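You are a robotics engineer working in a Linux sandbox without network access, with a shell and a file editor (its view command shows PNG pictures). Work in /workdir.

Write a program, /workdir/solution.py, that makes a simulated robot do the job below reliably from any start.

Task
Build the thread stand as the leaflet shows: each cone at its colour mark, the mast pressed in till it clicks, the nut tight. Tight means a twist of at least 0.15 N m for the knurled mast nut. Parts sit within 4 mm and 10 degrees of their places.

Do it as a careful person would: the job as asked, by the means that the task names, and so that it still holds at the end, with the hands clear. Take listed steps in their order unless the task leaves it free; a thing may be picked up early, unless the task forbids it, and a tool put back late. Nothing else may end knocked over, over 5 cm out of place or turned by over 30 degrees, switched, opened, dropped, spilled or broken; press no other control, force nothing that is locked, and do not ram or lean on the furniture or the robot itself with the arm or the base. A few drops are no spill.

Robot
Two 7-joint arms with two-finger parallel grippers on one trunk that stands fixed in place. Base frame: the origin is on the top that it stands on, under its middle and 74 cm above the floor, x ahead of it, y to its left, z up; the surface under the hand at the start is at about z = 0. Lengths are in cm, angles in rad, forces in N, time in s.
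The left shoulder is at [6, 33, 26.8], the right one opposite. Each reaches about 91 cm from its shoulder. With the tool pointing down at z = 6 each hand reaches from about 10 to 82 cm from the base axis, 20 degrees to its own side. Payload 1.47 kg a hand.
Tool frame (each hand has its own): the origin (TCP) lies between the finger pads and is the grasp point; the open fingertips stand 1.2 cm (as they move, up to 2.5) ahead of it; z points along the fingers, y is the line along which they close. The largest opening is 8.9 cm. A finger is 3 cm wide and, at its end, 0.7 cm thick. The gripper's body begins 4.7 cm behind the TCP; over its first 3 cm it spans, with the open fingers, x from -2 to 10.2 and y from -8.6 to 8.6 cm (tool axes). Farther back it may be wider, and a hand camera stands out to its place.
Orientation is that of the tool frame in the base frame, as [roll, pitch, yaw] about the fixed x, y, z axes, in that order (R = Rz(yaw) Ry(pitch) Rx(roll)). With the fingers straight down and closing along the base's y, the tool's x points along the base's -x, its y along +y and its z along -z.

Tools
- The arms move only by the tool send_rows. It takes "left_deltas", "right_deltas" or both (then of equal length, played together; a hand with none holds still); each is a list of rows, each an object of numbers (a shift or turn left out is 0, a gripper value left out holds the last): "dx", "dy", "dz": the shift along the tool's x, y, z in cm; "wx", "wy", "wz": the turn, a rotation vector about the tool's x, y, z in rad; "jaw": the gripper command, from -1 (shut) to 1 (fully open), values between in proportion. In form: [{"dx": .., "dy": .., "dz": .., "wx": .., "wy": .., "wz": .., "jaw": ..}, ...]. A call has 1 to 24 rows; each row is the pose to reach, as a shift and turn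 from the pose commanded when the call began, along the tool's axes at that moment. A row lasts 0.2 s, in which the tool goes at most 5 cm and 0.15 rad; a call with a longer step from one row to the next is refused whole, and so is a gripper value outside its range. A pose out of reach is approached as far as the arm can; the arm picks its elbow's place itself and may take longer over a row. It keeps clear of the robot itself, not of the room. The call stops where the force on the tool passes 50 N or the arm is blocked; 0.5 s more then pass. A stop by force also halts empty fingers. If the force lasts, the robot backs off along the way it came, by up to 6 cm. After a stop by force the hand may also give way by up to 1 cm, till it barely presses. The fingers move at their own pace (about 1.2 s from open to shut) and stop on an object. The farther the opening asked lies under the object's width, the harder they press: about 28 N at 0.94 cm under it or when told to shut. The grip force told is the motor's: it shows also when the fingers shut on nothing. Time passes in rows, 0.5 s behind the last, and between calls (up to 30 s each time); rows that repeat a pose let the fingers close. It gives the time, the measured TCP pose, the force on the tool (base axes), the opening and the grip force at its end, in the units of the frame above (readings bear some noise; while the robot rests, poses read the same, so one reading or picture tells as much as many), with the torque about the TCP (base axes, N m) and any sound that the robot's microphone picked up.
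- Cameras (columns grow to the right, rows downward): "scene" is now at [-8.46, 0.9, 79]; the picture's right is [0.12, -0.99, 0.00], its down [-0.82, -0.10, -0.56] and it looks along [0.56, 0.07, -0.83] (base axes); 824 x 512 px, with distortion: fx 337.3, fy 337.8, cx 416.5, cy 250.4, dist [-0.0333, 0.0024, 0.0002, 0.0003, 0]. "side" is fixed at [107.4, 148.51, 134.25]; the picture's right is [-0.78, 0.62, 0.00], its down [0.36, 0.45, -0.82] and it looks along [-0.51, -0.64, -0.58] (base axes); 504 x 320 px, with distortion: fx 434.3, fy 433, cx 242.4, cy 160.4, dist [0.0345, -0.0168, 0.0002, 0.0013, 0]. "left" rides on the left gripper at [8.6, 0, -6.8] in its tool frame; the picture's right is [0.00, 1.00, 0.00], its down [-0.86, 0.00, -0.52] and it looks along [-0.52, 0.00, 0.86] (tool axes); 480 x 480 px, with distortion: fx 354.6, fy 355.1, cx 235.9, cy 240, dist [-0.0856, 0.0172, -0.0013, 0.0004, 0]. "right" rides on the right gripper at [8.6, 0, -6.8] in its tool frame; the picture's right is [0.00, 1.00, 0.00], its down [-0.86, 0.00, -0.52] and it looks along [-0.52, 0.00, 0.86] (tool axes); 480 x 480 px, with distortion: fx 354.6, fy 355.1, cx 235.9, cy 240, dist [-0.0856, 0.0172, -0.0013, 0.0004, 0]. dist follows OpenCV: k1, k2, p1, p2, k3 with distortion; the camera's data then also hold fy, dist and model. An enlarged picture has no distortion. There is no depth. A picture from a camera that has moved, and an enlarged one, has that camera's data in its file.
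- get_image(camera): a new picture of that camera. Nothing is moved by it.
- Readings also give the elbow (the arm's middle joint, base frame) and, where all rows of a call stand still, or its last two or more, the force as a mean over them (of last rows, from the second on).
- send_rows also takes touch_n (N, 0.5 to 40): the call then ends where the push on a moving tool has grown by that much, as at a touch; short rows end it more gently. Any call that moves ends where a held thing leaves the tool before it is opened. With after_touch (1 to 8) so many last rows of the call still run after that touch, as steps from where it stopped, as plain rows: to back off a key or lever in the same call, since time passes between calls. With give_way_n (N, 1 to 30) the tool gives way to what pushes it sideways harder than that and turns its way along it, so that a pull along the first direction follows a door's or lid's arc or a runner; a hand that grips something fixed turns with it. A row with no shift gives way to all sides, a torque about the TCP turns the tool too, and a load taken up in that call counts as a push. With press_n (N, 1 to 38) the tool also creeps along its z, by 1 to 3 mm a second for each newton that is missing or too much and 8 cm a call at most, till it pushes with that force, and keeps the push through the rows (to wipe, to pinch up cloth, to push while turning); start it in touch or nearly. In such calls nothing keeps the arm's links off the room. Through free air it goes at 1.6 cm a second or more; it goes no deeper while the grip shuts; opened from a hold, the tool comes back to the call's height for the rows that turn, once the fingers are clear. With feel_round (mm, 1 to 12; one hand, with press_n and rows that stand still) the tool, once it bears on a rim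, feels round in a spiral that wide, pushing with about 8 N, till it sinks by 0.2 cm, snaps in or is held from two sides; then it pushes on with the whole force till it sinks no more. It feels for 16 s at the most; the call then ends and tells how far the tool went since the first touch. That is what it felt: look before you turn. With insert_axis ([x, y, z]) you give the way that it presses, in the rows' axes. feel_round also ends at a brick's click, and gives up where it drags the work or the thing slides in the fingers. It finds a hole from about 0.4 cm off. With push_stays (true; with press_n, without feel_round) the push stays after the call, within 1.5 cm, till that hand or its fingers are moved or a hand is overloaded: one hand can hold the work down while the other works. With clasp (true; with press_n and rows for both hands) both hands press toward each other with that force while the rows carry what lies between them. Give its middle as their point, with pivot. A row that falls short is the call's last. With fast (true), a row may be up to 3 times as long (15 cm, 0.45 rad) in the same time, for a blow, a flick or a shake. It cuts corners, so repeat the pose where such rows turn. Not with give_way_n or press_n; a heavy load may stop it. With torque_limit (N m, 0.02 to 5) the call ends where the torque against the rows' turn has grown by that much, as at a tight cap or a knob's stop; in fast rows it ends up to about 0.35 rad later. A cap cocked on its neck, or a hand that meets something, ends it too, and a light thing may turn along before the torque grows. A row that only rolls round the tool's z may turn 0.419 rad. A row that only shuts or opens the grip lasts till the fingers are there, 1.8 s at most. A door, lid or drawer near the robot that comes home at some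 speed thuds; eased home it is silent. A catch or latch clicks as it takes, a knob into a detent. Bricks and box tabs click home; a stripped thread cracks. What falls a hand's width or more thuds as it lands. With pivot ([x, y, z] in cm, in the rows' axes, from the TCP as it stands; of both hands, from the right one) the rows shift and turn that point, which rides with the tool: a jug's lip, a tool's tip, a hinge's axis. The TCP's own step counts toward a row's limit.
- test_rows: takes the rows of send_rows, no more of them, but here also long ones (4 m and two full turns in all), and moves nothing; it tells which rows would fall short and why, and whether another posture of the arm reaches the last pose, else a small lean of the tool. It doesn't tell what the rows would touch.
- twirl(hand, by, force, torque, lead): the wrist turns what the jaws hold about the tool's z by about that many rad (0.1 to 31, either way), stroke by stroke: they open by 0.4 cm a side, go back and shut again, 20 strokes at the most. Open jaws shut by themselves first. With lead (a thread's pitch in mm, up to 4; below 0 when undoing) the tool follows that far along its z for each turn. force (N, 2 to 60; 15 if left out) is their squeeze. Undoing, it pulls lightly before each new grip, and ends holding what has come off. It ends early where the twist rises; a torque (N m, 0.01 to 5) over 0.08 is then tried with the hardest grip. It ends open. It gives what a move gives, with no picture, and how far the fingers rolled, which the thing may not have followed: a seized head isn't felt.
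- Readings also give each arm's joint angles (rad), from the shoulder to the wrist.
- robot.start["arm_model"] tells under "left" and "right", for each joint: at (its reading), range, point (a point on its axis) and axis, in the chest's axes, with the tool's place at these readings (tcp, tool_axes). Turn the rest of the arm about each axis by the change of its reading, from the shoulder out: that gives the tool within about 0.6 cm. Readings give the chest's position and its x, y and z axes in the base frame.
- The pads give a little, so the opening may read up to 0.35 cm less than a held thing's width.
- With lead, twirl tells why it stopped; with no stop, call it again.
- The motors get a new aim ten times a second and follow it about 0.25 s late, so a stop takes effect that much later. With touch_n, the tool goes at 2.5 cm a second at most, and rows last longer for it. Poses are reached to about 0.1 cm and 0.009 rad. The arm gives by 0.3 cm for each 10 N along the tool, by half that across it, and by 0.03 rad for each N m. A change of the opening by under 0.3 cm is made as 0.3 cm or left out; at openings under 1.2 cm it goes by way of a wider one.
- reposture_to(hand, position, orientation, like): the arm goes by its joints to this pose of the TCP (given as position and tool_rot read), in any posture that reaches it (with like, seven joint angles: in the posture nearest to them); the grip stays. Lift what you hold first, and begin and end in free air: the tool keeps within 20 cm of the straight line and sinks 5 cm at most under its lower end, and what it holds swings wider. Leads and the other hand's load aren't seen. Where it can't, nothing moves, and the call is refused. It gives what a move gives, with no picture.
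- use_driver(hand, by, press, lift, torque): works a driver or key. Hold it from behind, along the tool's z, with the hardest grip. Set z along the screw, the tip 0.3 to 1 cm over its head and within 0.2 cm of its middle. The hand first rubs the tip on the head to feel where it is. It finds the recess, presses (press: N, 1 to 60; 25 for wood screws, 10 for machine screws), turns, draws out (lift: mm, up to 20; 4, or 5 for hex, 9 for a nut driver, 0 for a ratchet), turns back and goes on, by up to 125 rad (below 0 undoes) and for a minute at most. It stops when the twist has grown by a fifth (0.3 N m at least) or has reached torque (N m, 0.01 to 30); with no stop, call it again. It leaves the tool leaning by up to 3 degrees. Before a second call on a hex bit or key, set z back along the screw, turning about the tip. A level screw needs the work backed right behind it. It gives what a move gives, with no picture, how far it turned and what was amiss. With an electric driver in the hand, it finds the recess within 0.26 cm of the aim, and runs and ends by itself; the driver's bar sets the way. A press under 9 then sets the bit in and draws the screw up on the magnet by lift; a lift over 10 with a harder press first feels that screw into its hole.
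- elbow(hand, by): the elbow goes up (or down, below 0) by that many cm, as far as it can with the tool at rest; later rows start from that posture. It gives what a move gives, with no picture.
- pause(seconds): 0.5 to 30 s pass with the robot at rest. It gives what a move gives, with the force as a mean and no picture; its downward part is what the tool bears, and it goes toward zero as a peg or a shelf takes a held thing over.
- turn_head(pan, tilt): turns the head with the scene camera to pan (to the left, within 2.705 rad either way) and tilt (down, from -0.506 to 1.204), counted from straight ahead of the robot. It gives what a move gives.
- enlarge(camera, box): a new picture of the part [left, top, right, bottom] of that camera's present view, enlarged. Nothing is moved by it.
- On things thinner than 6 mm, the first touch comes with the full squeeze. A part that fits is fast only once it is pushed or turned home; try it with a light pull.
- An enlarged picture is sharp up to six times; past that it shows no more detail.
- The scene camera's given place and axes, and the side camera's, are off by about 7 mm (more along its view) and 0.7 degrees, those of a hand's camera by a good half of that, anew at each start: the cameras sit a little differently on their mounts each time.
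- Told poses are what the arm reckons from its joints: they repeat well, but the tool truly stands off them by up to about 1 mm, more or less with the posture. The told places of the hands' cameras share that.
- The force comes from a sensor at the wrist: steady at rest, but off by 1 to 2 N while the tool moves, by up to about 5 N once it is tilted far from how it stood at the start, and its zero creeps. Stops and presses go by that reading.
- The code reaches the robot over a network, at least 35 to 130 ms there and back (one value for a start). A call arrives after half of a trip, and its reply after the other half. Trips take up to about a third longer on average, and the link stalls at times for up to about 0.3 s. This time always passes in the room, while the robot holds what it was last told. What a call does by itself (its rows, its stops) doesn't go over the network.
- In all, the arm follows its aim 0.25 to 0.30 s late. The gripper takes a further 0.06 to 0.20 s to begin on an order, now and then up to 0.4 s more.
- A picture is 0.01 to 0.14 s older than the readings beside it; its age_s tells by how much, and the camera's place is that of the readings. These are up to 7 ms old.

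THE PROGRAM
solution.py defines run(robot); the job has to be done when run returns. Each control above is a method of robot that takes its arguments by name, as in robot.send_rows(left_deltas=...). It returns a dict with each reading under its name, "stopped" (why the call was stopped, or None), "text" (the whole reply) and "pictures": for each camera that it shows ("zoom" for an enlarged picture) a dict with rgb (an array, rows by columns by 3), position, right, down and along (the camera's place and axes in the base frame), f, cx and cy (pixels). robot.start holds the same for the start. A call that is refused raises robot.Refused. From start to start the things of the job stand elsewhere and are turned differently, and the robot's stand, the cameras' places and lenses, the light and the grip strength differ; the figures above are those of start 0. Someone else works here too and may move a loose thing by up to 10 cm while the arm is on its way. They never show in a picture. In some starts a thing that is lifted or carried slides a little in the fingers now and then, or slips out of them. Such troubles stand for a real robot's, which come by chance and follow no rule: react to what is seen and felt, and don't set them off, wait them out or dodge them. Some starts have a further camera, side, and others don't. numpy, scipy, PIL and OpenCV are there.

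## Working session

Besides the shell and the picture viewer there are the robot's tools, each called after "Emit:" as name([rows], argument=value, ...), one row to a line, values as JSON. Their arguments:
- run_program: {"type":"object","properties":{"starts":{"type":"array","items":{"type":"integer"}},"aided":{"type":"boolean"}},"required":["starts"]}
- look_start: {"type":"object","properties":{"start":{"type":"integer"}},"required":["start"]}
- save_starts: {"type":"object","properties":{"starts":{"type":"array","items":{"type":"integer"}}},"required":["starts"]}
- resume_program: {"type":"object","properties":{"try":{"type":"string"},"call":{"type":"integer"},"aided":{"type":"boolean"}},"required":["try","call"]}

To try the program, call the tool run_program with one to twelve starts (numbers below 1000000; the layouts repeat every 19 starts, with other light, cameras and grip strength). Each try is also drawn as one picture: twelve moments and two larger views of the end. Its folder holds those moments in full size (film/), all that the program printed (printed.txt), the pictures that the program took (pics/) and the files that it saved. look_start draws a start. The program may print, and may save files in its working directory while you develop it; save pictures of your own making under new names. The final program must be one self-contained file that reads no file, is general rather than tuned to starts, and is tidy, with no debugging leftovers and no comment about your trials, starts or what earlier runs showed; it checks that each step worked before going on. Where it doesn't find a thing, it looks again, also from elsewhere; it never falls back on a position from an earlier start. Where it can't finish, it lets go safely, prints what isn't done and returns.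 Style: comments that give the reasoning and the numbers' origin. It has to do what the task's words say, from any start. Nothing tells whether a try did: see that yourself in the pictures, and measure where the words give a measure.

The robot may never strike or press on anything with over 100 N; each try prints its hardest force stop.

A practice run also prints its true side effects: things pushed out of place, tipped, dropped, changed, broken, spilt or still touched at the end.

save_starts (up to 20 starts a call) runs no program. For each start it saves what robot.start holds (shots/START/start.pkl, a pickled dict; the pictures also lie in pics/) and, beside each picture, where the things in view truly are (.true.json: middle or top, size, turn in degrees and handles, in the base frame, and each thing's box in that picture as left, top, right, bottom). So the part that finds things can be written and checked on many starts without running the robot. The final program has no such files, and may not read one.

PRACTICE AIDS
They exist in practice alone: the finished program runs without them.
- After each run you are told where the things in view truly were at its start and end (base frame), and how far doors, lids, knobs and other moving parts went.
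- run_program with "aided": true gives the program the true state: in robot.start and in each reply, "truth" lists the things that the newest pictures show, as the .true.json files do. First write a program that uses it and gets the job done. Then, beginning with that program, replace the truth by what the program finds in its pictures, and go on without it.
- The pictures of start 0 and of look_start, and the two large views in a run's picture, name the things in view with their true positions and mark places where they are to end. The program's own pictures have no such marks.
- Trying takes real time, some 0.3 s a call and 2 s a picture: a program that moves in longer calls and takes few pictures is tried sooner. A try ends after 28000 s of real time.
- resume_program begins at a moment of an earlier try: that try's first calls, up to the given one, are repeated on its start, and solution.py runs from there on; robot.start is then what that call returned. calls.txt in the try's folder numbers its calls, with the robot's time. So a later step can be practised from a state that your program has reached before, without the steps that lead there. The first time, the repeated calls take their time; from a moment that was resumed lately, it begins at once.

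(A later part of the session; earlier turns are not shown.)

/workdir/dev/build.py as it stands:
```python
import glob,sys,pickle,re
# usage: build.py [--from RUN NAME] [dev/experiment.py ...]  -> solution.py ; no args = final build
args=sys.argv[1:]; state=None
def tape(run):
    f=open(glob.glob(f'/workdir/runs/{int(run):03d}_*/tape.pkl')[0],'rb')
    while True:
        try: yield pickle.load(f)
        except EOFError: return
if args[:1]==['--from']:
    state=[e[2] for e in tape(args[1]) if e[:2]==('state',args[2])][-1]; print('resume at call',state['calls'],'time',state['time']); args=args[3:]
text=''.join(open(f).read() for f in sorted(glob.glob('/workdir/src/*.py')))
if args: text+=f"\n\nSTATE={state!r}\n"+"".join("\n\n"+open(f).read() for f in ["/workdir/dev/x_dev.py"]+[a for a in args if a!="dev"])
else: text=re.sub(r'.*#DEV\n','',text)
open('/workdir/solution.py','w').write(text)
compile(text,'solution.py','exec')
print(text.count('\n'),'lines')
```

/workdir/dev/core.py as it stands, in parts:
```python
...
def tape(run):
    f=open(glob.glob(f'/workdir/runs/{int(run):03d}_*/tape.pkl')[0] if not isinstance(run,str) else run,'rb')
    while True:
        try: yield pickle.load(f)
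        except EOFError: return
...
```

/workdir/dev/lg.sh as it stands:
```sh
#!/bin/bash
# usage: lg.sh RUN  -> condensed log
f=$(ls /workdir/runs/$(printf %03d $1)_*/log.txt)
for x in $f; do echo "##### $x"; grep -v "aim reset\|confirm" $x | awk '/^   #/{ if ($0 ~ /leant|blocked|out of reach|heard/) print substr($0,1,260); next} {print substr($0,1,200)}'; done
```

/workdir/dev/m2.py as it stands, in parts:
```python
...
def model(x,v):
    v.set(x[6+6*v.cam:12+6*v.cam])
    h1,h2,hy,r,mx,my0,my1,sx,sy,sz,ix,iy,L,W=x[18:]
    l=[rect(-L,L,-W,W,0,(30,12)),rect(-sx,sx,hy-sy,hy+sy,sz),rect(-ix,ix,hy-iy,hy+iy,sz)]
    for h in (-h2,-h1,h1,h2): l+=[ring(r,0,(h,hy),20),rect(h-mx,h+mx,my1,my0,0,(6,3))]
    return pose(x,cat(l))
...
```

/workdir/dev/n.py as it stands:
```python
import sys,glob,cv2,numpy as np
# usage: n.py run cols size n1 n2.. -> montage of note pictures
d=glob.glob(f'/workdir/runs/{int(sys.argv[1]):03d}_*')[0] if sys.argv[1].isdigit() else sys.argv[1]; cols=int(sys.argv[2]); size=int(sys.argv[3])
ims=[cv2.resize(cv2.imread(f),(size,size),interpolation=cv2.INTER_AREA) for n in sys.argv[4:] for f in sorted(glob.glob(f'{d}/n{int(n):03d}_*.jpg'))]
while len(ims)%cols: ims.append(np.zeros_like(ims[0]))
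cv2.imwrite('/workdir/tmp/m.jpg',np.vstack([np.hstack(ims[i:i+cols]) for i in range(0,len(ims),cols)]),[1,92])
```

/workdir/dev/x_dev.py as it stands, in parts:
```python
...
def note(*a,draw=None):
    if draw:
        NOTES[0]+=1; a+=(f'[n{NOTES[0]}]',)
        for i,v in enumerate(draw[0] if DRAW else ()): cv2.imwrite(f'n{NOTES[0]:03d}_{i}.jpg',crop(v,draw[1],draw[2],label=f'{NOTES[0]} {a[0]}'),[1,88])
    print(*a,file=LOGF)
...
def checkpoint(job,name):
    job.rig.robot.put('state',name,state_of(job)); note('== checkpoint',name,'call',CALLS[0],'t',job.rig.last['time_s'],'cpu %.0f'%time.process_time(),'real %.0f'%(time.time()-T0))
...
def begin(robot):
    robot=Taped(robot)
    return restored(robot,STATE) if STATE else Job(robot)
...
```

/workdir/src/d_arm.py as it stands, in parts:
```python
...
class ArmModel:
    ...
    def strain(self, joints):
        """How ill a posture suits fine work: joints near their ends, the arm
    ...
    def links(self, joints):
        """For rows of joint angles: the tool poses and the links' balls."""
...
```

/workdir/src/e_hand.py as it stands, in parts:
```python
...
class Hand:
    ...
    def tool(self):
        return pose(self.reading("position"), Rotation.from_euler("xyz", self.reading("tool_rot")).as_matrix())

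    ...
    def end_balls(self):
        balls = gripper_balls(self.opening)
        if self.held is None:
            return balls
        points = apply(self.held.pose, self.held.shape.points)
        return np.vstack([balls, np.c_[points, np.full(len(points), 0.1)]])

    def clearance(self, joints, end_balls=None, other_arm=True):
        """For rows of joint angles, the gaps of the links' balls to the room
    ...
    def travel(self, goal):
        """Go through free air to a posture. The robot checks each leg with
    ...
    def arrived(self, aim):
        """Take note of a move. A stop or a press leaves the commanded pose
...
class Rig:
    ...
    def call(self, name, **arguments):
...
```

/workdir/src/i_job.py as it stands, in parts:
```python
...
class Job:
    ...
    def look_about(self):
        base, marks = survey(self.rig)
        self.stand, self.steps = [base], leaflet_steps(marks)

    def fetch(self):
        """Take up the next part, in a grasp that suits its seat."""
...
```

Emit:
run_program(starts=[31])

```text
start 31: the program ran to its end; ended at 1471 s after 717 calls; force stops 0; side effects: none; picture: runs/019_start31/film.png
truly, at the start (base frame, cm): thread stand base middle [44.9, -2.4, 1.8], turned 2.0 degrees; spool pin middle [39.1, -38.0, 5.7], turned 90.0 degrees; white cone saucer middle [60.2, -20.4, 1.8], turned 175.0 degrees; black cone holder middle [53.8, -44.8, 1.1], turned 170.0 degrees; red thread cone middle [37.7, 34.9, 5.3], turned -141.0 degrees; spool pin middle [39.1, -31.6, 5.7], turned 90.0 degrees; white cone saucer middle [60.6, -28.3, 1.8], turned 90.0 degrees; black cone holder middle [31.8, -13.0, 1.1], turned -120.0 degrees; yellow thread cone middle [42.5, 24.4, 5.3], turned 88.0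 degrees; spool pin middle [39.1, -25.2, 5.7], turned 90.0 degrees; white cone saucer middle [44.9, -25.8, 1.8], turned 51.0 degrees; black cone holder middle [32.5, -22.9, 1.1], turned 92.0 degrees; teal thread cone middle [51.1, 44.5, 5.3], turned -33.0 degrees; spool pin middle [39.0, -18.8, 5.7], turned 90.0 degrees; white cone saucer middle [53.2, -17.2, 1.8], turned 96.0 degrees; black cone holder middle [43.7, -17.8, 2.9], turned 63.0 degrees
truly, at the end (base frame, cm): thread stand base middle [44.9, -2.4, 1.8], turned 2.0 degrees; spool pin middle [33.9, -2.2, 5.3], turned 137.0 degrees; white cone saucer middle [49.7, -1.7, 2.7], turned -169.0 degrees; black cone holder middle [40.3, -2.0, 4.1], turned 133.0 degrees; red thread cone middle [34.0, -2.2, 6.5], turned 176.0 degrees; spool pin middle [40.2, -2.0, 5.3], turned 136.0 degrees; white cone saucer middle [40.2, -2.0, 2.7], turned 122.0 degrees; black cone holder middle [56.0, -1.6, 4.1], turned -97.0 degrees; yellow thread cone middle [40.3, -2.0, 6.5], turned 58.0 degrees; spool pin middle [49.6, -1.7, 5.3], turned 121.0 degrees; white cone saucer middle [33.9, -2.2, 2.7], turned 83.0 degrees; black cone holder middle [49.6, -1.7, 4.1], turned 119.0 degrees; teal thread cone middle [49.6, -1.8, 6.5], turned -77.0 degrees; spool pin middle [55.9, -1.6, 5.3], turned 121.0 degrees; white cone saucer middle [55.9, -1.6, 2.7], turned 113.0 degrees; black cone holder middle [34.0, -2.2, 4.1], turned 80.0 degrees
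Trouble: the yellow cone is no longer where it was.
Trouble: the fingers have no room round the mast.
Trouble: the robot finds no way for the left arm.
Trouble: the robot finds no way for the left arm.
The thread stand is built.
```

```bash
cd /workdir; dev/lg.sh 19 | grep -v "miss mm\|^grip\|^height\|lowered" | cut -c1-190
```

```text
##### /workdir/runs/019_start31/log.txt
== checkpoint 0l1 call 0 t 0.0 cpu 1 real 0
calibrated left 5 [-2.22 -4.16  1.14 -2.53 -0.76  1.41] [44.93 -2.35  1.9 ] (0.9849295076161622, 0.7115384615384616) [0.95, 0.96, 0.92, 0.91, 0.92] [n1]
calibrated right 5 [ 3.64  3.26  9.82  3.77  0.71 -2.79] [44.9  -2.36  1.9 ] (0.8687891129733113, 0.8076923076923077) [0.92, 0.93, 0.96, 0.93, 0.91] [n2]
survey scene [-2.51 -0.89 -5.75  6.55  1.43 -6.49] missing Counter() [n3]
== checkpoint 1f1 call 70 t 108.0 cpu 52 real 143
plan pin [ 39.11 -38.     5.7 ] right cost 0.5 direct [0.   0.   8.39 0.   3.14 0.  ]
spot pin [ 39.11 -38.01   5.7 ] [ 0.   -0.01  0.  ] sup 0.66 0.84 [n4]
gauge pin load [-0.48  0.04  0.09  0.15 -0.41  0.  ] base [ 0.24 -0.25  0.02] -0.02 play [0. 0.] scene [ 0.06  0.38 -0.46] sup [0.68 0.62 0.92 0.22 0.56 0.57 0.97 0.46] [n5]
gauge pin load [ 0.99 -0.05 -0.81 -0.45 -0.34 -0.  ] base [-0.26  0.31 -0.06] 0.01 play [0. 0.] scene [ 0.69  0.04 -1.13] sup [0.73 0.63 0.93 0.19 0.35 0.54 0.98 0.32] [n6]
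== checkpoint 2f1 call 99 t 184.2 cpu 55 real 214
plan pin [ 39.04 -31.6    5.7 ] right cost 0.7 direct [0.   0.   8.94 0.   3.14 0.  ]
spot pin [ 39.08 -31.61   5.7 ] [ 0.04 -0.01  0.  ] sup 0.69 0.85 [n8]
gauge pin load [-0.52 -0.22  0.    0.22 -0.1   0.  ] base [ 0.02 -0.07 -0.16] 0.00 play [0. 0.] scene [0.26 0.15 0.11] sup [0.71 0.65 0.95 0.36 0.67 0.62 0.97 0.58] [n9]
gauge pin load [ 0.23 -0.05 -0.33 -0.04 -0.05 -0.  ] base [-0.28  0.07 -0.46] 0.04 play [0. 0.] scene [ 0.9   0.14 -0.34] sup [0.77 0.65 0.94 0.29 0.61 0.6  0.95 0.38] [n10]
== checkpoint 3f1 call 126 t 228.9 cpu 59 real 264
plan pin [ 39.   -25.19   5.7 ] right cost 0.5 direct [0.   0.   8.39 0.   3.14 0.  ]
spot pin [ 39.04 -25.21   5.7 ] [ 0.04 -0.02  0.  ] sup 0.67 0.85 [n12]
gauge pin load [ 0.03  0.04 -0.27  0.11  0.69 -0.  ] base [ 0.46 -0.13  0.29] -0.00 play [0. 0.] scene [ 0.07  0.16 -0.49] sup [0.71 0.63 0.94 0.47 0.48 0.61 0.97 0.51] [n13]
gauge pin load [ 1.87  0.24 -2.19  0.08 -2.    0.  ] base [-0.46  0.15  0.04] -0.02 play [0. 0.] scene [ 0.39 -0.    0.07] sup [0.72 0.57 0.91 0.24 0.42 0.59 0.95 0.53] [n14]
== checkpoint 4f1 call 153 t 271.1 cpu 62 real 313
plan pin [ 38.95 -18.8    5.7 ] right cost 0.4 direct [0.   0.   8.39 0.   3.14 0.  ]
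spot pin [ 39.   -18.82   5.7 ] [ 0.05 -0.02  0.  ] sup 0.65 0.84 [n16]
gauge pin load [-0.18 -0.09 -0.29  0.   -0.15  0.  ] base [0.32 0.13 0.11] 0.03 play [0. 0.] scene [ 0.32 -0.12 -0.3 ] sup [0.72 0.61 0.93 0.3  0.55 0.61 0.98 0.24] [n17]
gauge pin load [-0.12 -0.01 -0.12  0.02  0.   -0.  ] base [ 0.   -0.15  0.24] 0.00 play [0. 0.] scene [ 0.53  0.01 -0.66] sup [0.78 0.64 0.94 0.22 0.49 0.58 0.97 0.4 ] [n18]
== checkpoint 5f1 call 179 t 312.0 cpu 65 real 361
plan saucer [ 44.84 -25.77   1.8 ] right cost 2.3 direct [0.   0.   2.43 0.   3.14 0.  ]
spot saucer [ 44.83 -25.74   1.8 ] [-0.    0.03 -0.  ] sup 0.90 1.00 [n20]
gauge saucer load [ 0.19  0.02 -0.36 -0.01 -0.09  0.06] base [-0.15 -0.18 -0.16] -0.06 play [-0.09  0.21] scene [ 0.35  0.18 -0.22] sup [0.7  0.95 0.93 0.16 0.73 0.7  0.71 0.79 0.97 0.32 0.6
== checkpoint 6f1 call 202 t 357.9 cpu 70 real 422
plan saucer [ 60.55 -28.27   1.8 ] right cost 2.2 direct [0.   0.   2.43 0.   3.14 0.  ]
spot saucer [ 60.54 -28.28   1.8 ] [-0.01 -0.01 -0.  ] sup 0.92 1.00 [n23]
gauge saucer load [-0.05  0.04 -0.13  0.09  0.16  0.  ] base [ 0.06  0.34 -0.09] 0.04 play [-0.1   0.15] scene [ 0.65 -0.03 -0.59] sup [0.69 0.97 0.94 0.18 0.8  0.71 0.71 0.87 0.96 0.33 0.78
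== checkpoint 7f1 call 227 t 404.4 cpu 73 real 478
plan saucer [ 60.18 -20.38   1.8 ] right cost 2.2 direct [0.   0.   2.43 0.   3.14 0.  ]
spot saucer [ 60.16 -20.37   1.8 ] [-0.02  0.    0.  ] sup 0.92 1.00 [n26]
gauge saucer load [ 0.28 -0.07 -0.12  0.05 -0.    0.  ] base [ 0.03 -0.01 -0.04] -0.02 play [0.07 0.01] scene [ 0.56 -0.05 -0.39] sup [0.68 0.97 0.91 0.19 0.82 0.68 0.73 0.86 0.96 0.44 0.71 
== checkpoint 8f1 call 251 t 446.6 cpu 76 real 536
plan saucer [ 53.17 -17.12   1.8 ] right cost 2.2 direct [0.   0.   2.43 0.   3.14 0.  ]
spot saucer [ 53.19 -17.12   1.8 ] [ 0.02  0.01 -0.  ] sup 0.90 1.00 [n29]
gauge saucer load [ 0.04  0.01 -0.28 -0.23  0.04  0.  ] base [-0.02 -0.   -0.07] 0.07 play [ 0.18 -0.24] scene [ 0.94 -0.22 -0.62] sup [0.73 0.95 0.93 0.2  0.79 0.72 0.76 0.85 0.99 0.22 0.59
== checkpoint 9f1 call 274 t 490.7 cpu 81 real 589
plan holder [ 43.68 -17.78   2.9 ] right cost 0.8 direct [0.7  0.   3.6  0.   3.14 0.  ]
spot holder [ 43.69 -17.78   2.9 ] [0.01 0.   0.  ] sup 0.92 1.00 [n32]
gauge holder load [-0.5  -0.07 -0.06  0.18  0.08 -0.  ] base [-0.2  -0.28 -0.19] -0.07 play [-0.1   0.21] scene [ 0.65  0.27 -0.34] sup [0.79 0.81 0.94 0.12 0.68 0.81 0.26 0.63 0.98 0.32 0.5
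== checkpoint 10f1 call 297 t 533.9 cpu 83 real 640
plan holder [ 53.81 -44.73   1.07] right cost 3.4 direct [-1.76  0.    3.95  0.    2.62  0.  ]
spot holder [ 53.86 -44.67   1.04] [ 0.05  0.06 -0.03] sup 0.86 1.00 [n35]
gauge holder load [ 0.2  -0.09  0.17  0.28 -0.05 -0.03] base [0.4  0.08 0.02] -0.01 play [-0.13  0.14] scene [ 0.18  0.15 -0.21] sup [0.77 0.8  0.9  0.19 0.74 0.82 0.85 0.88 0.95 0.42 0.65 0
== checkpoint 11f1 call 323 t 589.6 cpu 94 real 710
plan holder [ 32.44 -22.83   1.05] left cost 0.7 detour [-1.94  0.    1.7   0.    1.57  0.  ]
spot holder [ 32.47 -22.82   1.05] [0.04 0.01 0.  ] sup 0.84 1.00 [n38]
plan holder [42.   11.    1.02] left cost 3.9 direct [-2.25  0.    2.88  0.    2.09  0.  ]
spot holder [42.02 11.04  1.04] [0.02 0.04 0.02] sup 0.84 1.00 [n39]
gauge holder load [-0.19  0.12 -0.53  0.21 -0.02 -0.14] base [ 0.22 -0.11 -0.  ] -0.00 play [ 0.16 -0.02] scene [-0.11  0.25 -0.25] sup [0.72 0.82 0.93 0.32 0.59 0.78 0.88 0.82 0.94 0.43 0.5
== checkpoint 12f1 call 370 t 692.5 cpu 113 real 834
plan holder [ 31.69 -12.97   1.03] left cost 0.7 detour [-1.94  0.    1.7   0.    1.57  0.  ]
spot holder [ 31.73 -12.99   1.05] [ 0.03 -0.02  0.02] sup 0.82 1.00 [n42]
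plan holder [42.   11.    1.02] left cost 3.9 direct [-2.25  0.    2.88  0.    2.09  0.  ]
spot holder [41.99 11.01  1.04] [-0.01  0.01  0.02] sup 0.84 1.00 [n43]
gauge holder load [-0.2   0.17 -0.32 -0.15 -0.01  0.04] base [-0.17 -0.01  0.06] -0.04 play [ 0.17 -0.22] scene [ 0.51  0.21 -0.41] sup [0.69 0.83 0.84 0.33 0.59 0.78 0.89 0.84 0.98 0.22 0.6
== checkpoint 13f1 call 415 t 783.6 cpu 127 real 948
plan red [37.66 34.93  5.3 ] left cost 0.6 direct [0.   0.   6.21 0.   3.14 0.  ]
spot red [37.68 34.92  5.3 ] [ 0.02 -0.01 -0.  ] sup 0.88 1.00 [n46]
gauge red load [-0.54  0.04 -0.03  0.15  0.38 -0.  ] base [ 0.3  -0.02 -0.66] 0.04 play [-0.06  0.22] scene [-0.13  0.28  0.11] sup [0.82 0.96 0.94 0.12 0.54 0.19 0.58 0.7  0.97 0.27 0.66 0.
== checkpoint 14f1 call 438 t 825.9 cpu 130 real 1001
plan yellow [42.47 24.44  5.3 ] left cost 0.4 direct [0.   0.   6.21 0.   3.14 0.  ]
spot yellow [42.46 24.43  5.3 ] [-0.01 -0.    0.  ] sup 0.86 1.00 [n49]
!! TROUBLE the yellow cone is no longer where it was 
== checkpoint 14r1 call 446 t 840.0 cpu 131 real 1015
follow stand 0.93 [-0.04  0.02  0.    0.    0.   -0.  ] [n50]
restock {'yellow': 1} hints [array([45.66, 32.61,  5.17])] traces [array([42.46, 24.43,  5.3 ])]
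  looked round [45.66 32.61  5.17] still missing {} [n51]
== checkpoint 14f2 call 462 t 868.9 cpu 139 real 1048
plan yellow [45.45 32.49  5.3 ] left cost 0.5 direct [0.   0.   6.21 0.   3.14 0.  ]
spot yellow [45.46 32.51  5.3 ] [0.01 0.02 0.  ] sup 0.86 1.00 [n52]
gauge yellow load [-0.32 -0.06 -0.02 -0.11  0.14  0.  ] base [-0.04 -0.25  0.05] -0.01 play [0.13 0.12] scene [ 0.24  0.31 -0.31] sup [0.79 0.95 0.96 0.14 0.61 0.2  0.67 0.76 0.94 0.29 0.73 
== checkpoint 15f1 call 485 t 911.3 cpu 142 real 1103
plan teal [51.16 44.52  5.3 ] left cost 0.4 direct [0.   0.   6.21 0.   3.14 0.  ]
spot teal [51.12 44.52  5.3 ] [-0.04 -0.   -0.  ] sup 0.87 1.00 [n55]
gauge teal load [-0.34 -0.01  0.4   0.01  0.16  0.  ] base [-0.09  0.21  0.02] 0.02 play [ 0.08 -0.06] scene [ 0.19  0.11 -0.11] sup [0.82 0.92 0.92 0.13 0.61 0.2  0.79 0.84 0.97 0.28 0.56 0
== checkpoint 16f1 call 509 t 955.6 cpu 146 real 1160
plan pink [50.69 29.    5.3 ] left cost 0.4 direct [0.   0.   6.21 0.   3.14 0.  ]
spot pink [50.69 28.99  5.3 ] [ 0.01 -0.01 -0.  ] sup 0.81 1.00 [n58]
gauge pink load [-0.1  -0.14  0.29 -0.22  0.22  0.  ] base [ 0.01 -0.01  0.21] -0.02 play [ 0.04 -0.15] scene [ 0.86  0.12 -0.8 ] sup [0.82 0.96 0.96 0.14 0.66 0.2  0.8  0.89 0.99 0.16 0.63 
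== checkpoint 17f1 call 532 t 996.8 cpu 149 real 1214
plan mast [55.91 32.72  3.02] left cost 2.1 direct [ 0.    1.38 13.88  1.76 -1.76  0.73]
spot mast [56.1  33.38  3.01] [ 0.19  0.67 -0.01] sup 0.88 0.40 [n61]
!! TROUBLE the fingers have no room round the mast 
== checkpoint 17r1 call 537 t 1003.5 cpu 151 real 1221
follow stand 0.94 [ 0.01  0.    0.   -0.   -0.    0.  ] [n62]
restock {} hints [] traces []
== checkpoint 17f2 call 542 t 1007.8 cpu 156 real 1231
plan mast [56.1  33.38  3.01] left cost 2.2 direct [ 0.    1.43 13.32  1.58 -1.58  0.91]
spot mast [55.97 32.79  3.01] [-0.13 -0.59 -0.01] sup 0.82 0.85 [n63]
   REFUSED reposture_to it found no way there; nothing moved
   REFUSED reposture_to it found no way there; nothing moved
   REFUSED reposture_to it found no way there; nothing moved
!! TROUBLE the robot finds no way for the left arm 
== checkpoint 17r2 call 552 t 1032.2 cpu 157 real 1255
follow stand 0.94 [ 0. -0. -0.  0.  0. -0.] [n64]
restock {} hints [] traces []
== checkpoint 17f3 call 557 t 1036.0 cpu 163 real 1267
   REFUSED reposture_to it found no way there; nothing moved
   REFUSED reposture_to it found no way there; nothing moved
   REFUSED reposture_to it found no way there; nothing moved
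!! TROUBLE the robot finds no way for the left arm 
== checkpoint 17r3 call 560 t 1047.3 cpu 163 real 1280
follow stand 0.94 [ 0. -0. -0. -0. -0.  0.] [n65]
restock {} hints [] traces []
== checkpoint 17f4 call 565 t 1050.8 cpu 168 real 1291
gauge mast load [-0.04  0.07  1.06  0.65  0.59 -0.16] base [ 0.23 -0.65 -0.8 ] 0.01 play [0. 0.] scene [-0.04  0.67  0.7 ] sup [0.81 0.85 0.85 0.16 0.76 0.88 0.95 0.3 ] [n66]
gauge mast load [-0.04 -0.08 -0.09  0.18 -0.14  0.03] base [-0.05  0.65 -0.08] -0.04 play [0. 0.] scene [ 0.16  0.13 -0.17] sup [0.84 0.85 0.93 0.19 0.74 0.79 0.95 0.29] [n67]
== checkpoint 18p1 call 587 t 1090.5 cpu 172 real 1363
spot mast [44.91 -1.87 10.18] [-0.02 -0.02  0.  ] sup 0.73 0.87 [n69]
   #614 1127.3s r send_ 1 [-0.02  0.02  0.12]  p [44.85 -1.84 14.91] F [-2.3 -2.2 20. ] w 1.0 27.3  heard: snap
pressed [-2.7 -2.2 20. ] 'snap' True
== checkpoint 18f1 call 618 t 1134.7 cpu 173 real 1459
plan guide [61.52 31.52  2.9 ] left cost 1.0 direct [0.   0.   2.   0.   3.14 0.  ]
spot guide [61.53 31.54  2.9 ] [ 0.01  0.01 -0.  ] sup 0.89 0.85 [n70]
gauge guide load [-0.16 -0.03  0.35  0.05 -0.06  0.16] base [-0.4  -0.23  0.23] -0.03 play [-0.06 -0.07] scene [ 0.32  0.4  -0.32] sup [0.79 0.54 0.94 0.07 0.72 0.68 0.88 0.55 0.91 0.16 0.69
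== checkpoint 19f1 call 644 t 1180.0 cpu 175 real 1517
plan nut [51.13 15.48  1.  ] left cost 5.6 detour [-1.44  0.   -0.76  0.    1.05  0.  ]
spot nut [51.16 15.47  1.  ] [ 0.03 -0.01 -0.  ] sup 0.70 1.00 [n73]
plan nut [46.5  12.5   1.28] left cost 3.1 direct [-1.87  0.    1.95  0.    1.83  0.  ]
spot nut [46.64 12.53  1.29] [0.14 0.03 0.01] sup 0.58 1.00 [n74]
gauge nut load [-0.16 -0.19  0.06 -0.05  0.11  0.08] base [0.17 0.06 1.07] 0.06 play [-0.09 -0.04] scene [ 0.54  0.26 -1.47] sup [0.74 0.76 0.   0.   0.57 0.24 0.68 0.78 0.95 0.29 0.59 0.28]
== checkpoint 20t1 call 689 t 1281.2 cpu 196 real 1645
spot nut [44.92 -1.84 19.89] [ 0.01  0.01 -0.01] sup 0.70 1.00 [n77]
   #701 1304.7s r send_ 14 [0. 0. 0.] {'press_n': 4, 'torque_limit': 0.2} p [44.81 -1.88 21.54] F [-4.8 -4.5  4.4] w 2.52 25.2  right hand out of reach, approached as far as the arm can: row
nut rolled 34.907 True -0.059261078346192875
== checkpoint end call 711 t 1471.1 cpu 197 real 2096
```

View /workdir/runs/019_start31/film.png

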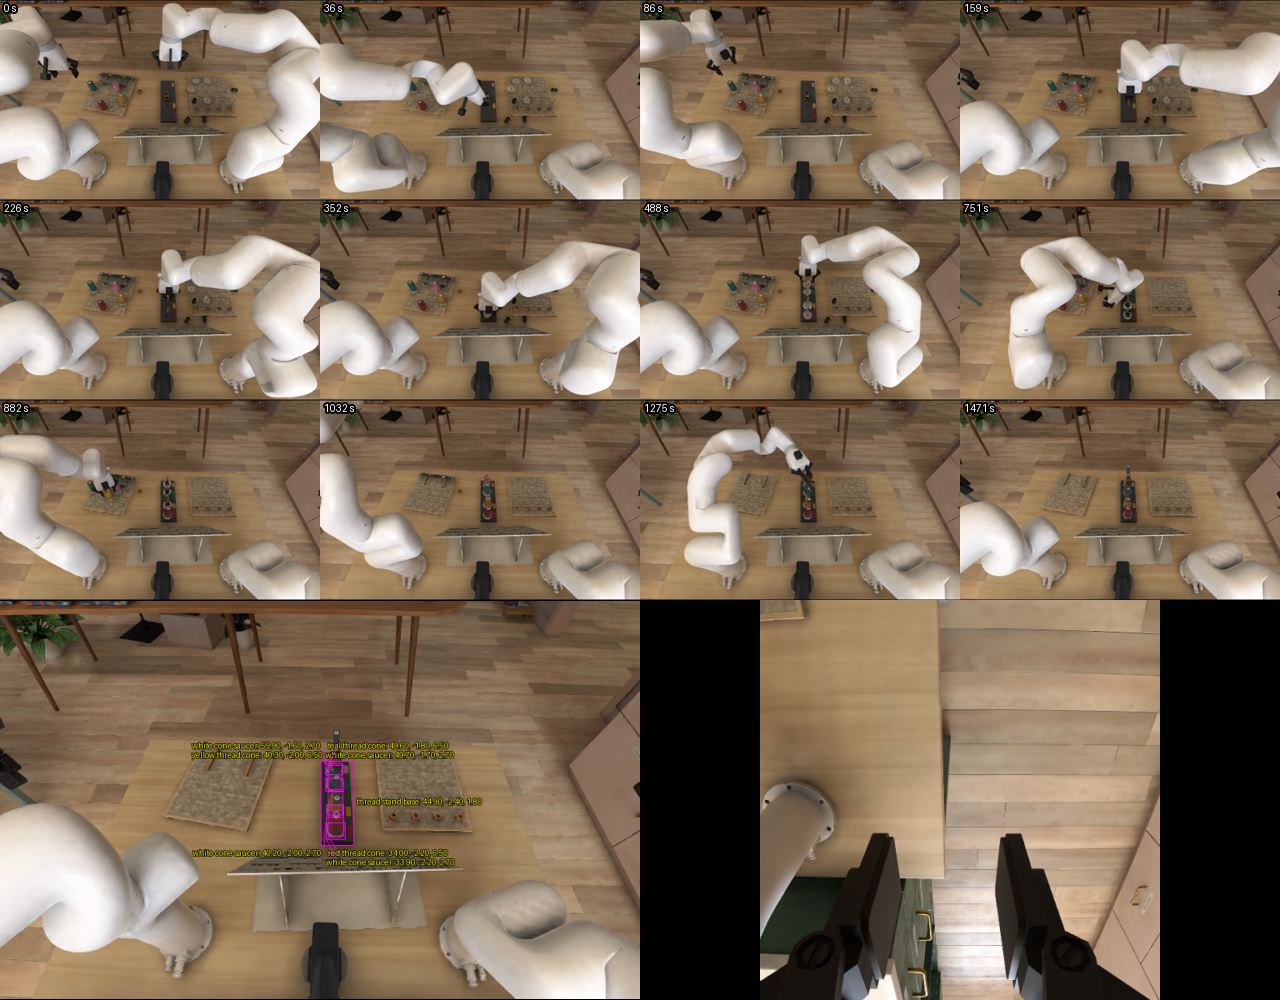

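```bash
cd /workdir; cat > dev/t_ref.py <<'E'
import sys; sys.path.insert(0,'/workdir/dev')
from core import *
last=None;on=False
for i,e in enumerate(tape(19)):
    if e[0]=='state': on=e[1][:2]=='17'; print('state',e[1]) if on else None; continue
    if isinstance(e[2],str):
        print('REFUSED from',last['left_joint angles'],last['left_position'],last['left_tool_rot'],'\n        to',np.round(e[1]['like'],3),np.round(e[1]['position'],2),np.round(e[1]['orientation'],3))
    else:
        if 'left_joint angles' in e[2]: last=e[2]
        if e[0] in('reposture_to','send_rows') and on: print('  ok',e[0],np.round(e[1].get('like',0),2),e[2]['left_joint angles'],e[2]['left_position'],e[2]['left_tool_rot'])
E
OMP_NUM_THREADS=1 python3 dev/t_ref.py; grep -A22 "checkpoint 20t1" runs/019_*/log.txt | cut -c1-600; grep "lowered\|felt to\|miss mm" runs/019_*/log.txt | paste - - | head -30
```

```text
state 17f1
  ok send_rows 0 [0.543, 0.508, 0.082, 1.471, -0.044, 1.173, 0.661] [55.9, -1.58, 18.69] [-3.136, 0.007, 0.03]
  ok reposture_to [0.04 0.45 0.09 1.52 0.3  1.41 0.74] [0.038, 0.45, 0.091, 1.52, 0.3, 1.412, 0.742] [58.73, 19.58, 20.29] [3.074, 0.4, 0.688]
  ok reposture_to [-0.43  0.48  0.06  1.73  0.67  1.42  0.74] [-0.421, 0.476, 0.049, 1.724, 0.67, 1.424, 0.74] [56.53, 37.27, 15.52] [3.068, 0.794, 1.354]
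state 17r1
  ok reposture_to [-0.89 -0.47 -0.04  2.11 -0.02  1.5   0.65] [-0.864, -0.469, -0.052, 2.108, -0.021, 1.504, 0.66] [26.11, 60.03, 35.99] [3.14, 0.003, 1.569]
state 17f2
  ok send_rows 0 [-0.864, -0.473, -0.054, 2.11, -0.021, 1.504, 0.658] [26.01, 60.04, 36.01] [3.14, 0.003, 1.569]
  ok reposture_to [-0.4   0.35  0.12  1.85  0.5   1.19  0.87] [-0.401, 0.349, 0.124, 1.85, 0.497, 1.197, 0.873] [56.69, 37.28, 15.36] [3.086, 0.538, 1.382]
  ok send_rows 0 [-0.389, 0.342, 0.126, 1.857, 0.489, 1.194, 0.897] [56.51, 36.68, 15.41] [3.101, 0.531, 1.395]
  ok send_rows 0 [-0.374, 0.534, 0.127, 1.911, 0.532, 0.97, 0.782] [56.54, 36.72, 4.36] [3.101, 0.532, 1.393]
  ok send_rows 0 [-0.374, 0.534, 0.127, 1.911, 0.532, 0.97, 0.782] [56.54, 36.73, 4.38] [3.102, 0.532, 1.395]
  ok send_rows 0 [-0.374, 0.492, 0.124, 1.911, 0.524, 1.009, 0.803] [56.54, 36.71, 6.41] [3.102, 0.53, 1.394]
  ok send_rows 0 [-0.379, 0.349, 0.11, 1.847, 0.494, 1.21, 0.897] [56.54, 36.72, 15.44] [3.108, 0.539, 1.397]
  ok reposture_to [-0.41  0.08  0.09  1.6  -0.68  0.32  0.81] [-0.309, 0.08, -0.014, 1.606, -0.665, 0.316, 0.798] [70.51, 54.81, 56.06] [2.927, -1.203, 0.759]
REFUSED from [-0.309, 0.08, -0.014, 1.606, -0.665, 0.316, 0.798] [70.51, 54.81, 56.06] [2.927, -1.203, 0.759] 
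        to [-0.23  0.24  0.21  1.78 -1.31 -0.31  0.9 ] [73.3  21.5  41.45] [-2.54 -1.17 -0.95]
REFUSED from [-0.309, 0.08, -0.014, 1.606, -0.665, 0.316, 0.798] [70.51, 54.81, 56.06] [2.927, -1.203, 0.759] 
        to [-0.22  0.2   0.2   1.73 -1.34 -0.34  0.99] [72.62 20.32 46.24] [-2.46 -1.25 -1.03]
REFUSED from [-0.309, 0.08, -0.014, 1.606, -0.665, 0.316, 0.798] [70.51, 54.81, 56.06] [2.927, -1.203, 0.759] 
        to [-0.15  0.17  0.13  1.65 -1.37 -0.4   1.1 ] [71.48 18.77 53.1 ] [-2.24 -1.35 -1.29]
state 17r2
  ok reposture_to [-0.77 -0.48 -0.12  2.11 -0.06  1.5   0.7 ] [-0.756, -0.482, -0.131, 2.114, -0.063, 1.508, 0.705] [25.89, 59.92, 36.0] [-3.138, -0.002, 1.572]
state 17f3
  ok reposture_to [-0.45 -0.04  0.15  2.03 -1.01  0.29  0.85] [-0.51, -0.04, 0.206, 2.033, -0.998, 0.286, 0.848] [65.36, 51.33, 38.88] [-2.707, -0.946, 0.075]
REFUSED from [-0.51, -0.04, 0.206, 2.033, -0.998, 0.286, 0.848] [65.36, 51.33, 38.88] [-2.707, -0.946, 0.075] 
        to [-0.33  0.18  0.32  2.   -1.48 -0.32  0.93] [67.32 19.52 32.38] [-2.67 -0.99 -0.94]
  ok send_rows 0 [-0.497, -0.058, 0.201, 2.009, -0.899, 0.316, 0.75] [65.35, 51.37, 40.96] [-2.707, -0.946, 0.077]
REFUSED from [-0.497, -0.058, 0.201, 2.009, -0.899, 0.316, 0.75] [65.35, 51.37, 40.96] [-2.707, -0.946, 0.077] 
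        to [-0.32  0.13  0.31  1.94 -1.46 -0.34  0.96] [67.97 18.65 38.27] [-2.56 -1.08 -1.02]
  ok send_rows 0 [-0.452, -0.087, 0.187, 1.874, -0.653, 0.454, 0.501] [65.34, 51.32, 47.98] [-2.707, -0.946, 0.077]
REFUSED from [-0.452, -0.087, 0.187, 1.874, -0.653, 0.454, 0.501] [65.34, 51.32, 47.98] [-2.707, -0.946, 0.077] 
        to [-0.22  0.09  0.23  1.78 -1.36 -0.33  0.95] [69.46 18.11 50.55] [-2.16 -1.2  -1.36]
state 17r3
  ok reposture_to [-0.89 -0.47 -0.04  2.11 -0.02  1.5   0.65] [-0.864, -0.475, -0.052, 2.112, -0.023, 1.504, 0.656] [25.93, 60.02, 36.02] [-3.142, 0.0, 1.566]
state 17f4
  ok reposture_to [-0.69 -0.26  0.07  2.07 -0.51  0.89  0.75] [-0.686, -0.257, 0.068, 2.07, -0.506, 0.901, 0.745] [42.92, 67.88, 38.25] [-2.981, -0.611, 1.079]
  ok reposture_to [-0.51 -0.04  0.19  2.04 -0.99  0.29  0.83] [-0.548, -0.044, 0.227, 2.037, -0.969, 0.283, 0.813] [64.98, 52.23, 38.86] [-2.707, -0.937, 0.082]
  ok reposture_to [-0.35  0.18  0.33  2.   -1.46 -0.32  0.91] [-0.379, 0.173, 0.356, 1.997, -1.47, -0.321, 0.915] [67.41, 20.07, 32.77] [-2.655, -0.997, -0.937]
  ok reposture_to [-0.15  0.39  0.43  1.96 -1.95 -0.93  1.  ] [-0.18, 0.403, 0.459, 1.951, -1.969, -0.925, 1.014] [44.9, -0.37, 25.85] [3.135, -1.049, -1.536]
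  ok send_rows 0 [-0.18, 0.403, 0.457, 1.951, -1.969, -0.927, 1.014] [44.93, -0.35, 25.84] [3.135, -1.049, -1.538]
  ok send_rows 0 [-0.19, 0.564, 0.457, 2.025, -1.895, -0.829, 0.768] [44.96, -0.37, 18.1] [3.133, -1.04, -1.545]
  ok send_rows 0 [-0.195, 0.581, 0.456, 2.032, -1.888, -0.822, 0.74] [44.95, -0.26, 17.34] [3.135, -1.04, -1.547]
  ok send_rows 0 [-0.194, 0.579, 0.459, 2.037, -1.883, -0.819, 0.735] [44.84, -0.4, 17.29] [3.135, -1.04, -1.547]
  ok send_rows 0 [-0.192, 0.606, 0.456, 2.037, -1.878, -0.806, 0.705] [44.87, -0.43, 16.24] [-3.142, -1.037, -1.557]
  ok send_rows 0 [-0.197, 0.642, 0.457, 2.046, -1.859, -0.792, 0.654] [44.83, -0.43, 14.89] [3.138, -1.038, -1.553]
  ok send_rows 0 [-0.201, 0.658, 0.457, 2.049, -1.848, -0.785, 0.63] [44.83, -0.43, 14.23] [3.136, -1.04, -1.552]
  ok send_rows 0 [-0.201, 0.656, 0.459, 2.054, -1.847, -0.785, 0.627] [44.71, -0.41, 14.22] [3.136, -1.04, -1.552]
  ok send_rows 0 [-0.19, 0.604, 0.454, 2.044, -1.868, -0.81, 0.696] [44.74, -0.47, 16.28] [3.136, -1.04, -1.552]
  ok send_rows 0 [-0.143, 0.398, 0.421, 1.939, -1.977, -0.941, 1.025] [44.73, -0.44, 25.89] [3.138, -1.04, -1.554]
== checkpoint 20t1 call 689 t 1281.2 cpu 196 real 1645
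   aim reset [-1.49  0.75  1.05] [ 0.17 -2.02  4.88]
   #692 1288.1s r send_ 1 [0. 0. 0.]  p [ 26.04 -60.04  35.97] F [ 0.1 -0.9 -0.6] w 4.6 0.1 
spot nut [44.92 -1.84 19.89] [ 0.01  0.01 -0.01] sup 0.70 1.00 [n77]
   #697 1295.7s r send_ 1 [ 0.01 -0.01  0.01]  p [44.91 -1.83 26.6 ] F [ 0.  -0.7 -0.4] w 4.6 0.0 
   #698 1298.3s r send_ 10 [-0.01 -0.01  5.  ] {'touch_n': 5} p [44.94 -1.82 21.62] F [-0.3 -0.7 -0.4] w 4.6 0.0 
   #699 1299.7s r send_ 1 [0. 0. 0.]  p [44.94 -1.84 21.61] F [-0.3 -1.1 -0.3] w 2.56 26.5 
grip 2.56 for 2.56 off [0.26 0.01 0.17]
   #700 1301.5s r send_ 14 [0. 0. 0.] {'press_n': 4, 'torque_limit': 0.2} p [44.97 -1.83 21.59] F [ 0.  -1.1 -0.1] w 2.52 25.3 stopped in row 5 (right hand): the torque grew by the amount asked; the commanded pose is now the measured one
   aim reset [ 0.56 -0.09  0.03] [   4.13    3.71 -157.23]
   #701 1304.7s r send_ 14 [0. 0. 0.] {'press_n': 4, 'torque_limit': 0.2} p [44.81 -1.88 21.54] F [-4.8 -4.5  4.4] w 2.52 25.2  right hand out of reach, approached as far as the arm can: row 13 (row 13: joint 7 at its end (1 is at the shoulder); short by 0.0 cm and 0.017 rad)
   aim reset [1.64 0.37 0.49] [   4.63    2.62 -213.  ]
   #702 1355.9s r twirl 1 [] {'by': 12.0, 'force': 15, 'torque': 0.2, 'lead': 1.0} p [44.86 -1.83 21.28] F [-0.3 -0.7 -0.7] w 3.79 0.1  fingers rolled: 12.008 strokes: 5
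   #703 1406.2s r twirl 1 [] {'by': 12.0, 'force': 15, 'torque': 0.2, 'lead': 1.0} p [44.87 -1.86 21.08] F [-0.2 -0.7 -0.8] w 3.79 0.2  fingers rolled: 12.008 strokes: 5
   #704 1463.2s r twirl 1 [] {'by': 12.0, 'force': 15, 'torque': 0.2, 'lead': 1.0} p [44.86 -1.81 20.84] F [-0.2 -0.8 -0.8] w 3.79 0.1 the twist at the wrist rose to the torque asked for fingers rolled: 10.891 strokes: 6
   #705 1464.6s r send_ 4 [ 0.    0.03 -2.  ]  p [44.83 -1.83 22.83] F [-0.4 -1.1 -0.9] w 3.79 0.0 
   #706 1465.9s r send_ 3 [ 0.01  0.05 -3.76]  p [44.87 -1.82 26.62] F [ 0.1 -0.9 -1.1] w 3.79 0.1 
height nut [-0.    0.01 -0.06] sup 0.66 1.00 [n78]
nut rolled 34.907 True -0.059261078346192875
== checkpoint end call 711 t 1471.1 cpu 197 real 2096
   miss mm [0.52 0.97] [-0.48 -0.43]	   lowered to 1.86 for 0.80 [ 0.2 -0.1  0. ]
   lowered to 0.87 for 0.80 [ 0.  -0.9  0.2]	   miss mm [ 0.06 -0.04] [ 0.06 -0.04]
   lowered to 0.82 for 0.80 [ 0.2 -0.1  0.5]	   miss mm [0.74 0.14] [-0.66 -0.16]
   lowered to 1.02 for 0.80 [ 0.  -0.4  0.6]	   miss mm [0.12 0.04] [0.12 0.04]
   lowered to 0.80 for 0.80 [0.  0.2 0.4]	   miss mm [-0.16 -0.23] [-0.16 -0.23]
   lowered to 3.11 for 3.40 [ 0.3 -0.1 -0.2]	   miss mm [-0.01  0.24] [-0.01  0.24]
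   lowered to 3.13 for 3.40 [ 0.2 -0.1 -0.5]	   miss mm [-0.02 -0.2 ] [-0.02 -0.2 ]
   lowered to 3.11 for 3.40 [0.2 0.  0. ]	   miss mm [0.26 0.18] [0.26 0.18]
   lowered to 3.16 for 3.40 [ 0.4 -0.1 -0.2]	   miss mm [ 0.18 -0.59] [ 0.18 -0.59]
   lowered to 2.87 for 3.17 [ 0.2  0.3 -0.1]	   miss mm [ 0.07 -0.  ] [ 0.07 -0.  ]
   lowered to 2.54 for 2.77 [ 0.4 -0.1 -0.2]	   miss mm [0.19 0.35] [0.19 0.35]
   lowered to 3.37 for 3.67 [-1.7 -0.2  0.6]	   miss mm [ 0.28 -0.18] [ 0.28 -0.18]
   lowered to 3.43 for 3.67 [-1.4  0.   0.4]	   miss mm [ 0.57 -0.19] [ 0.57 -0.19]
   lowered to 2.46 for 2.37 [-0.8  0.2  0.3]	   miss mm [ 0.01 -0.21] [ 0.01 -0.21]
   lowered to 2.38 for 2.37 [-1.1  0.5  0.5]	   miss mm [1.09 1.33] [-0.17  0.03]
   lowered to 2.39 for 2.37 [-1.   0.1  0.3]	   miss mm [-0.35  0.54] [-0.35  0.54]
   lowered to 2.36 for 2.37 [-1.1  0.2  0.5]	   miss mm [-0.66 -0.81] [0.44 0.59]
   lowered to 0.81 for 0.80 [ 0.1 -0.5  1.1]	   miss mm [-0.2  -0.56] [-0.2  -0.56]
   lowered to 17.27 for 17.30 [-0.9  0.3  0.4]	   miss mm [-0.49 -0.22] [-0.49 -0.22]
   lowered to 18.80 for 18.90 [-1.2  0.2  0.7]	
```

```bash
cd /workdir; python3 dev/n.py 19 4 420 6 13 14 61 63
```

```text
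(no output)
```

View /workdir/tmp/m.jpg

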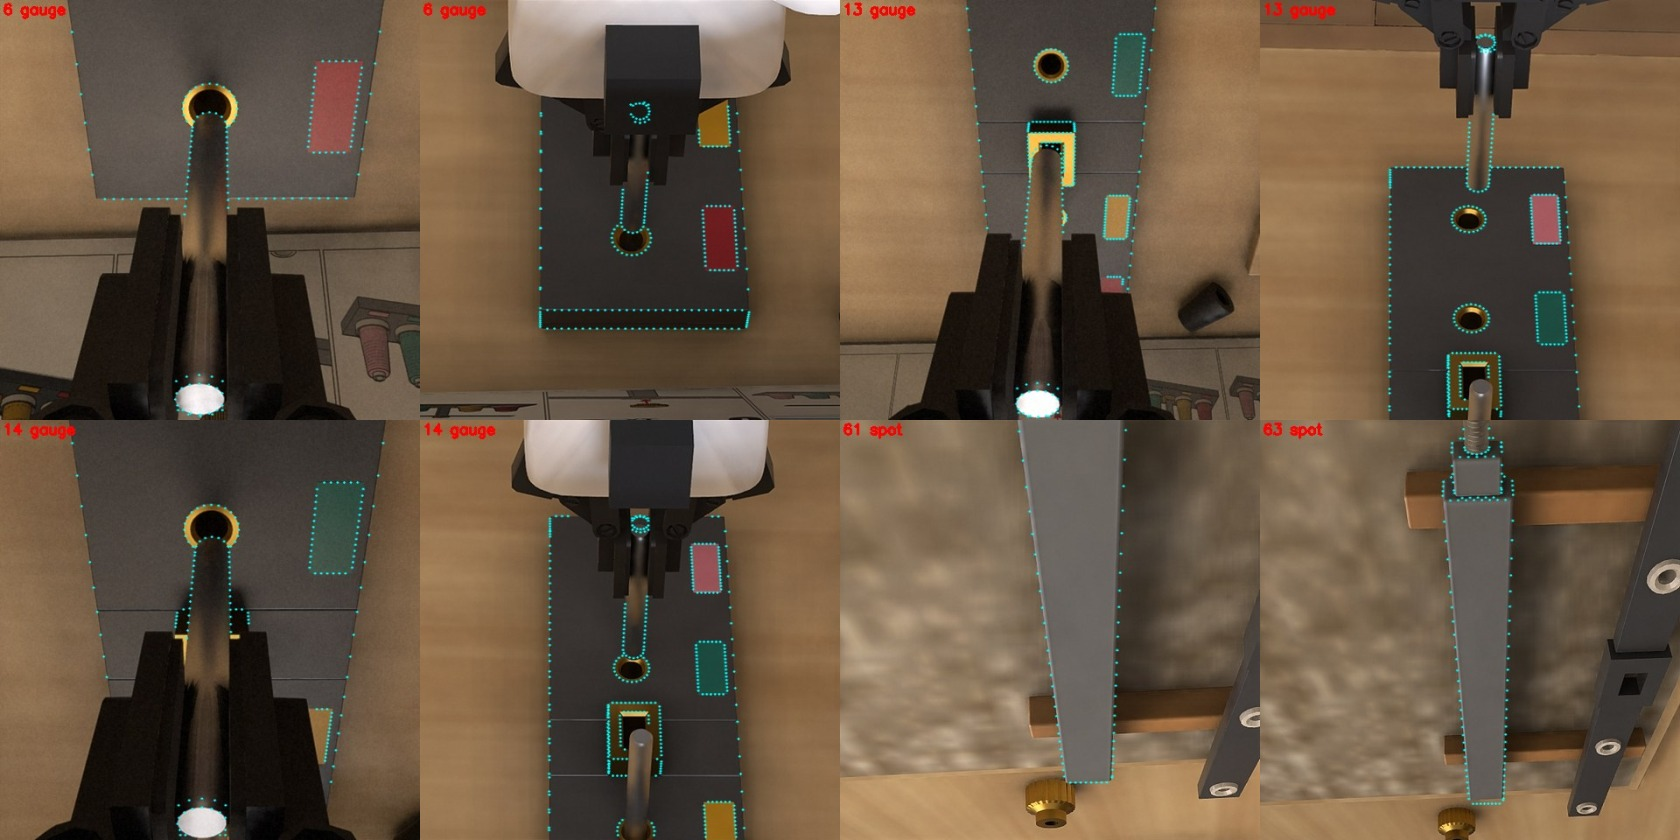

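```bash
cd /workdir; cat > dev/x_e21.py <<'E'
def run(robot):
    job=begin(robot); rig=job.rig; job.look_about()
    job.steps=[s for s in job.steps if s.kind=='mast']
    L=job.fetch(); checkpoint(job,'held')
    def go(h,q,like=True,tag=''):
        q=np.array(q,float); tool=h.model.tool(q); a=h.joints
        try:
            r=rig.call("reposture_to", hand=h.name, position=tool[:3, 3].tolist(),orientation=Rotation.from_matrix(tool[:3, :3]).as_euler("xyz").tolist(),**(dict(like=q.tolist()) if like else {}))
            h.arrived(tool); note('ok',tag,a,'->',q,h.joints,tool[:3,3],r['time_s']); return True
        except Trouble as t: note('NO',tag,a,'->',q,tool[:3,3]); return False
    A=np.array([-0.309, 0.08, -0.014, 1.606, -0.665, 0.316, 0.798]); B=np.array([-0.23,0.24,0.21,1.78,-1.31,-0.31,0.9 ])
    L.travel(A)
    for i in range(3):
        if go(L,B,tag='whole'): go(L,A,tag='back')
    for s in (.2,.4,.6,.8,1): go(L,A+s*(B-A),tag=s)
    go(L,A,tag='back')
    for s in (.8,.6,.4,.2,0): go(L,A+s*(B-A),tag=s)
    note('--- random')
    dice=np.random.default_rng(1); h=L; n=0
    for i in range(400):
        q=(A+B)/2+dice.normal(0,1,7)*[.3,.15,.3,.2,.8,.6,.8]
        if not np.isfinite(h.model.strain(q)[0]): continue
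        qs=np.linspace(h.joints,q,25); places=h.model.links(qs)[0][:,:3,3]
        if h.clearance(qs,h.end_balls()).min()<4 or np.linalg.norm(places-np.linspace(places[0],places[-1],25),axis=1).max()>12 or places[:,2].min()<places[[0,-1],2].min()-3: continue
        go(h,q); n+=1
        if n>70: break
    checkpoint(job,'end')
E
python3 dev/build.py dev dev/x_e21.py
```

```text
2258 lines
```

Emit:
run_program(starts=[31], aided=true)

```text
start 31: the program ran to its end; ended at 170 s after 95 calls; force stops 0; side effects: cone mast is still touched; picture: runs/020_start31/film.png
truly, at the start (base frame, cm): thread stand base middle [44.9, -2.4, 1.8], turned 2.0 degrees; spool pin middle [39.1, -38.0, 5.7], turned 90.0 degrees; white cone saucer middle [60.2, -20.4, 1.8], turned 175.0 degrees; black cone holder middle [53.8, -44.8, 1.1], turned 170.0 degrees; red thread cone middle [37.7, 34.9, 5.3], turned -141.0 degrees; spool pin middle [39.1, -31.6, 5.7], turned 90.0 degrees; white cone saucer middle [60.6, -28.3, 1.8], turned 90.0 degrees; black cone holder middle [31.8, -13.0, 1.1], turned -120.0 degrees; yellow thread cone middle [42.5, 24.4, 5.3], turned 88.0 degrees; spool pin middle [39.1, -25.2, 5.7], turned 90.0 degrees; white cone saucer middle [44.9, -25.8, 1.8], turned 51.0 degrees; black cone holder middle [32.5, -22.9, 1.1], turned 92.0 degrees; teal thread cone middle [51.1, 44.5, 5.3], turned -33.0 degrees; spool pin middle [39.0, -18.8, 5.7], turned 90.0 degrees; white cone saucer middle [53.2, -17.2, 1.8], turned 96.0 degrees; black cone holder middle [43.7, -17.8, 2.9], turned 63.0 degrees
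truly, at the end (base frame, cm): thread stand base middle [44.9, -2.4, 1.8], turned 2.0 degrees; spool pin middle [39.1, -38.0, 5.7], turned 90.0 degrees; white cone saucer middle [60.2, -20.4, 1.8], turned 175.0 degrees; black cone holder middle [53.8, -44.8, 1.1], turned 170.0 degrees; red thread cone middle [37.7, 34.9, 5.3], turned -141.0 degrees; spool pin middle [39.1, -31.6, 5.7], turned 90.0 degrees; white cone saucer middle [60.6, -28.3, 1.8], turned 90.0 degrees; black cone holder middle [31.8, -13.0, 1.1], turned -120.0 degrees; yellow thread cone middle [42.5, 24.4, 5.3], turned 88.0 degrees; spool pin middle [39.1, -25.2, 5.7], turned 90.0 degrees; white cone saucer middle [44.9, -25.8, 1.8], turned 51.0 degrees; black cone holder middle [32.5, -22.9, 1.1], turned 92.0 degrees; teal thread cone middle [51.1, 44.5, 5.3], turned -33.0 degrees; spool pin middle [39.0, -18.8, 5.7], turned 90.0 degrees; white cone saucer middle [53.2, -17.2, 1.8], turned 96.0 degrees; black cone holder middle [43.7, -17.8, 2.9], turned 63.0 degrees
```

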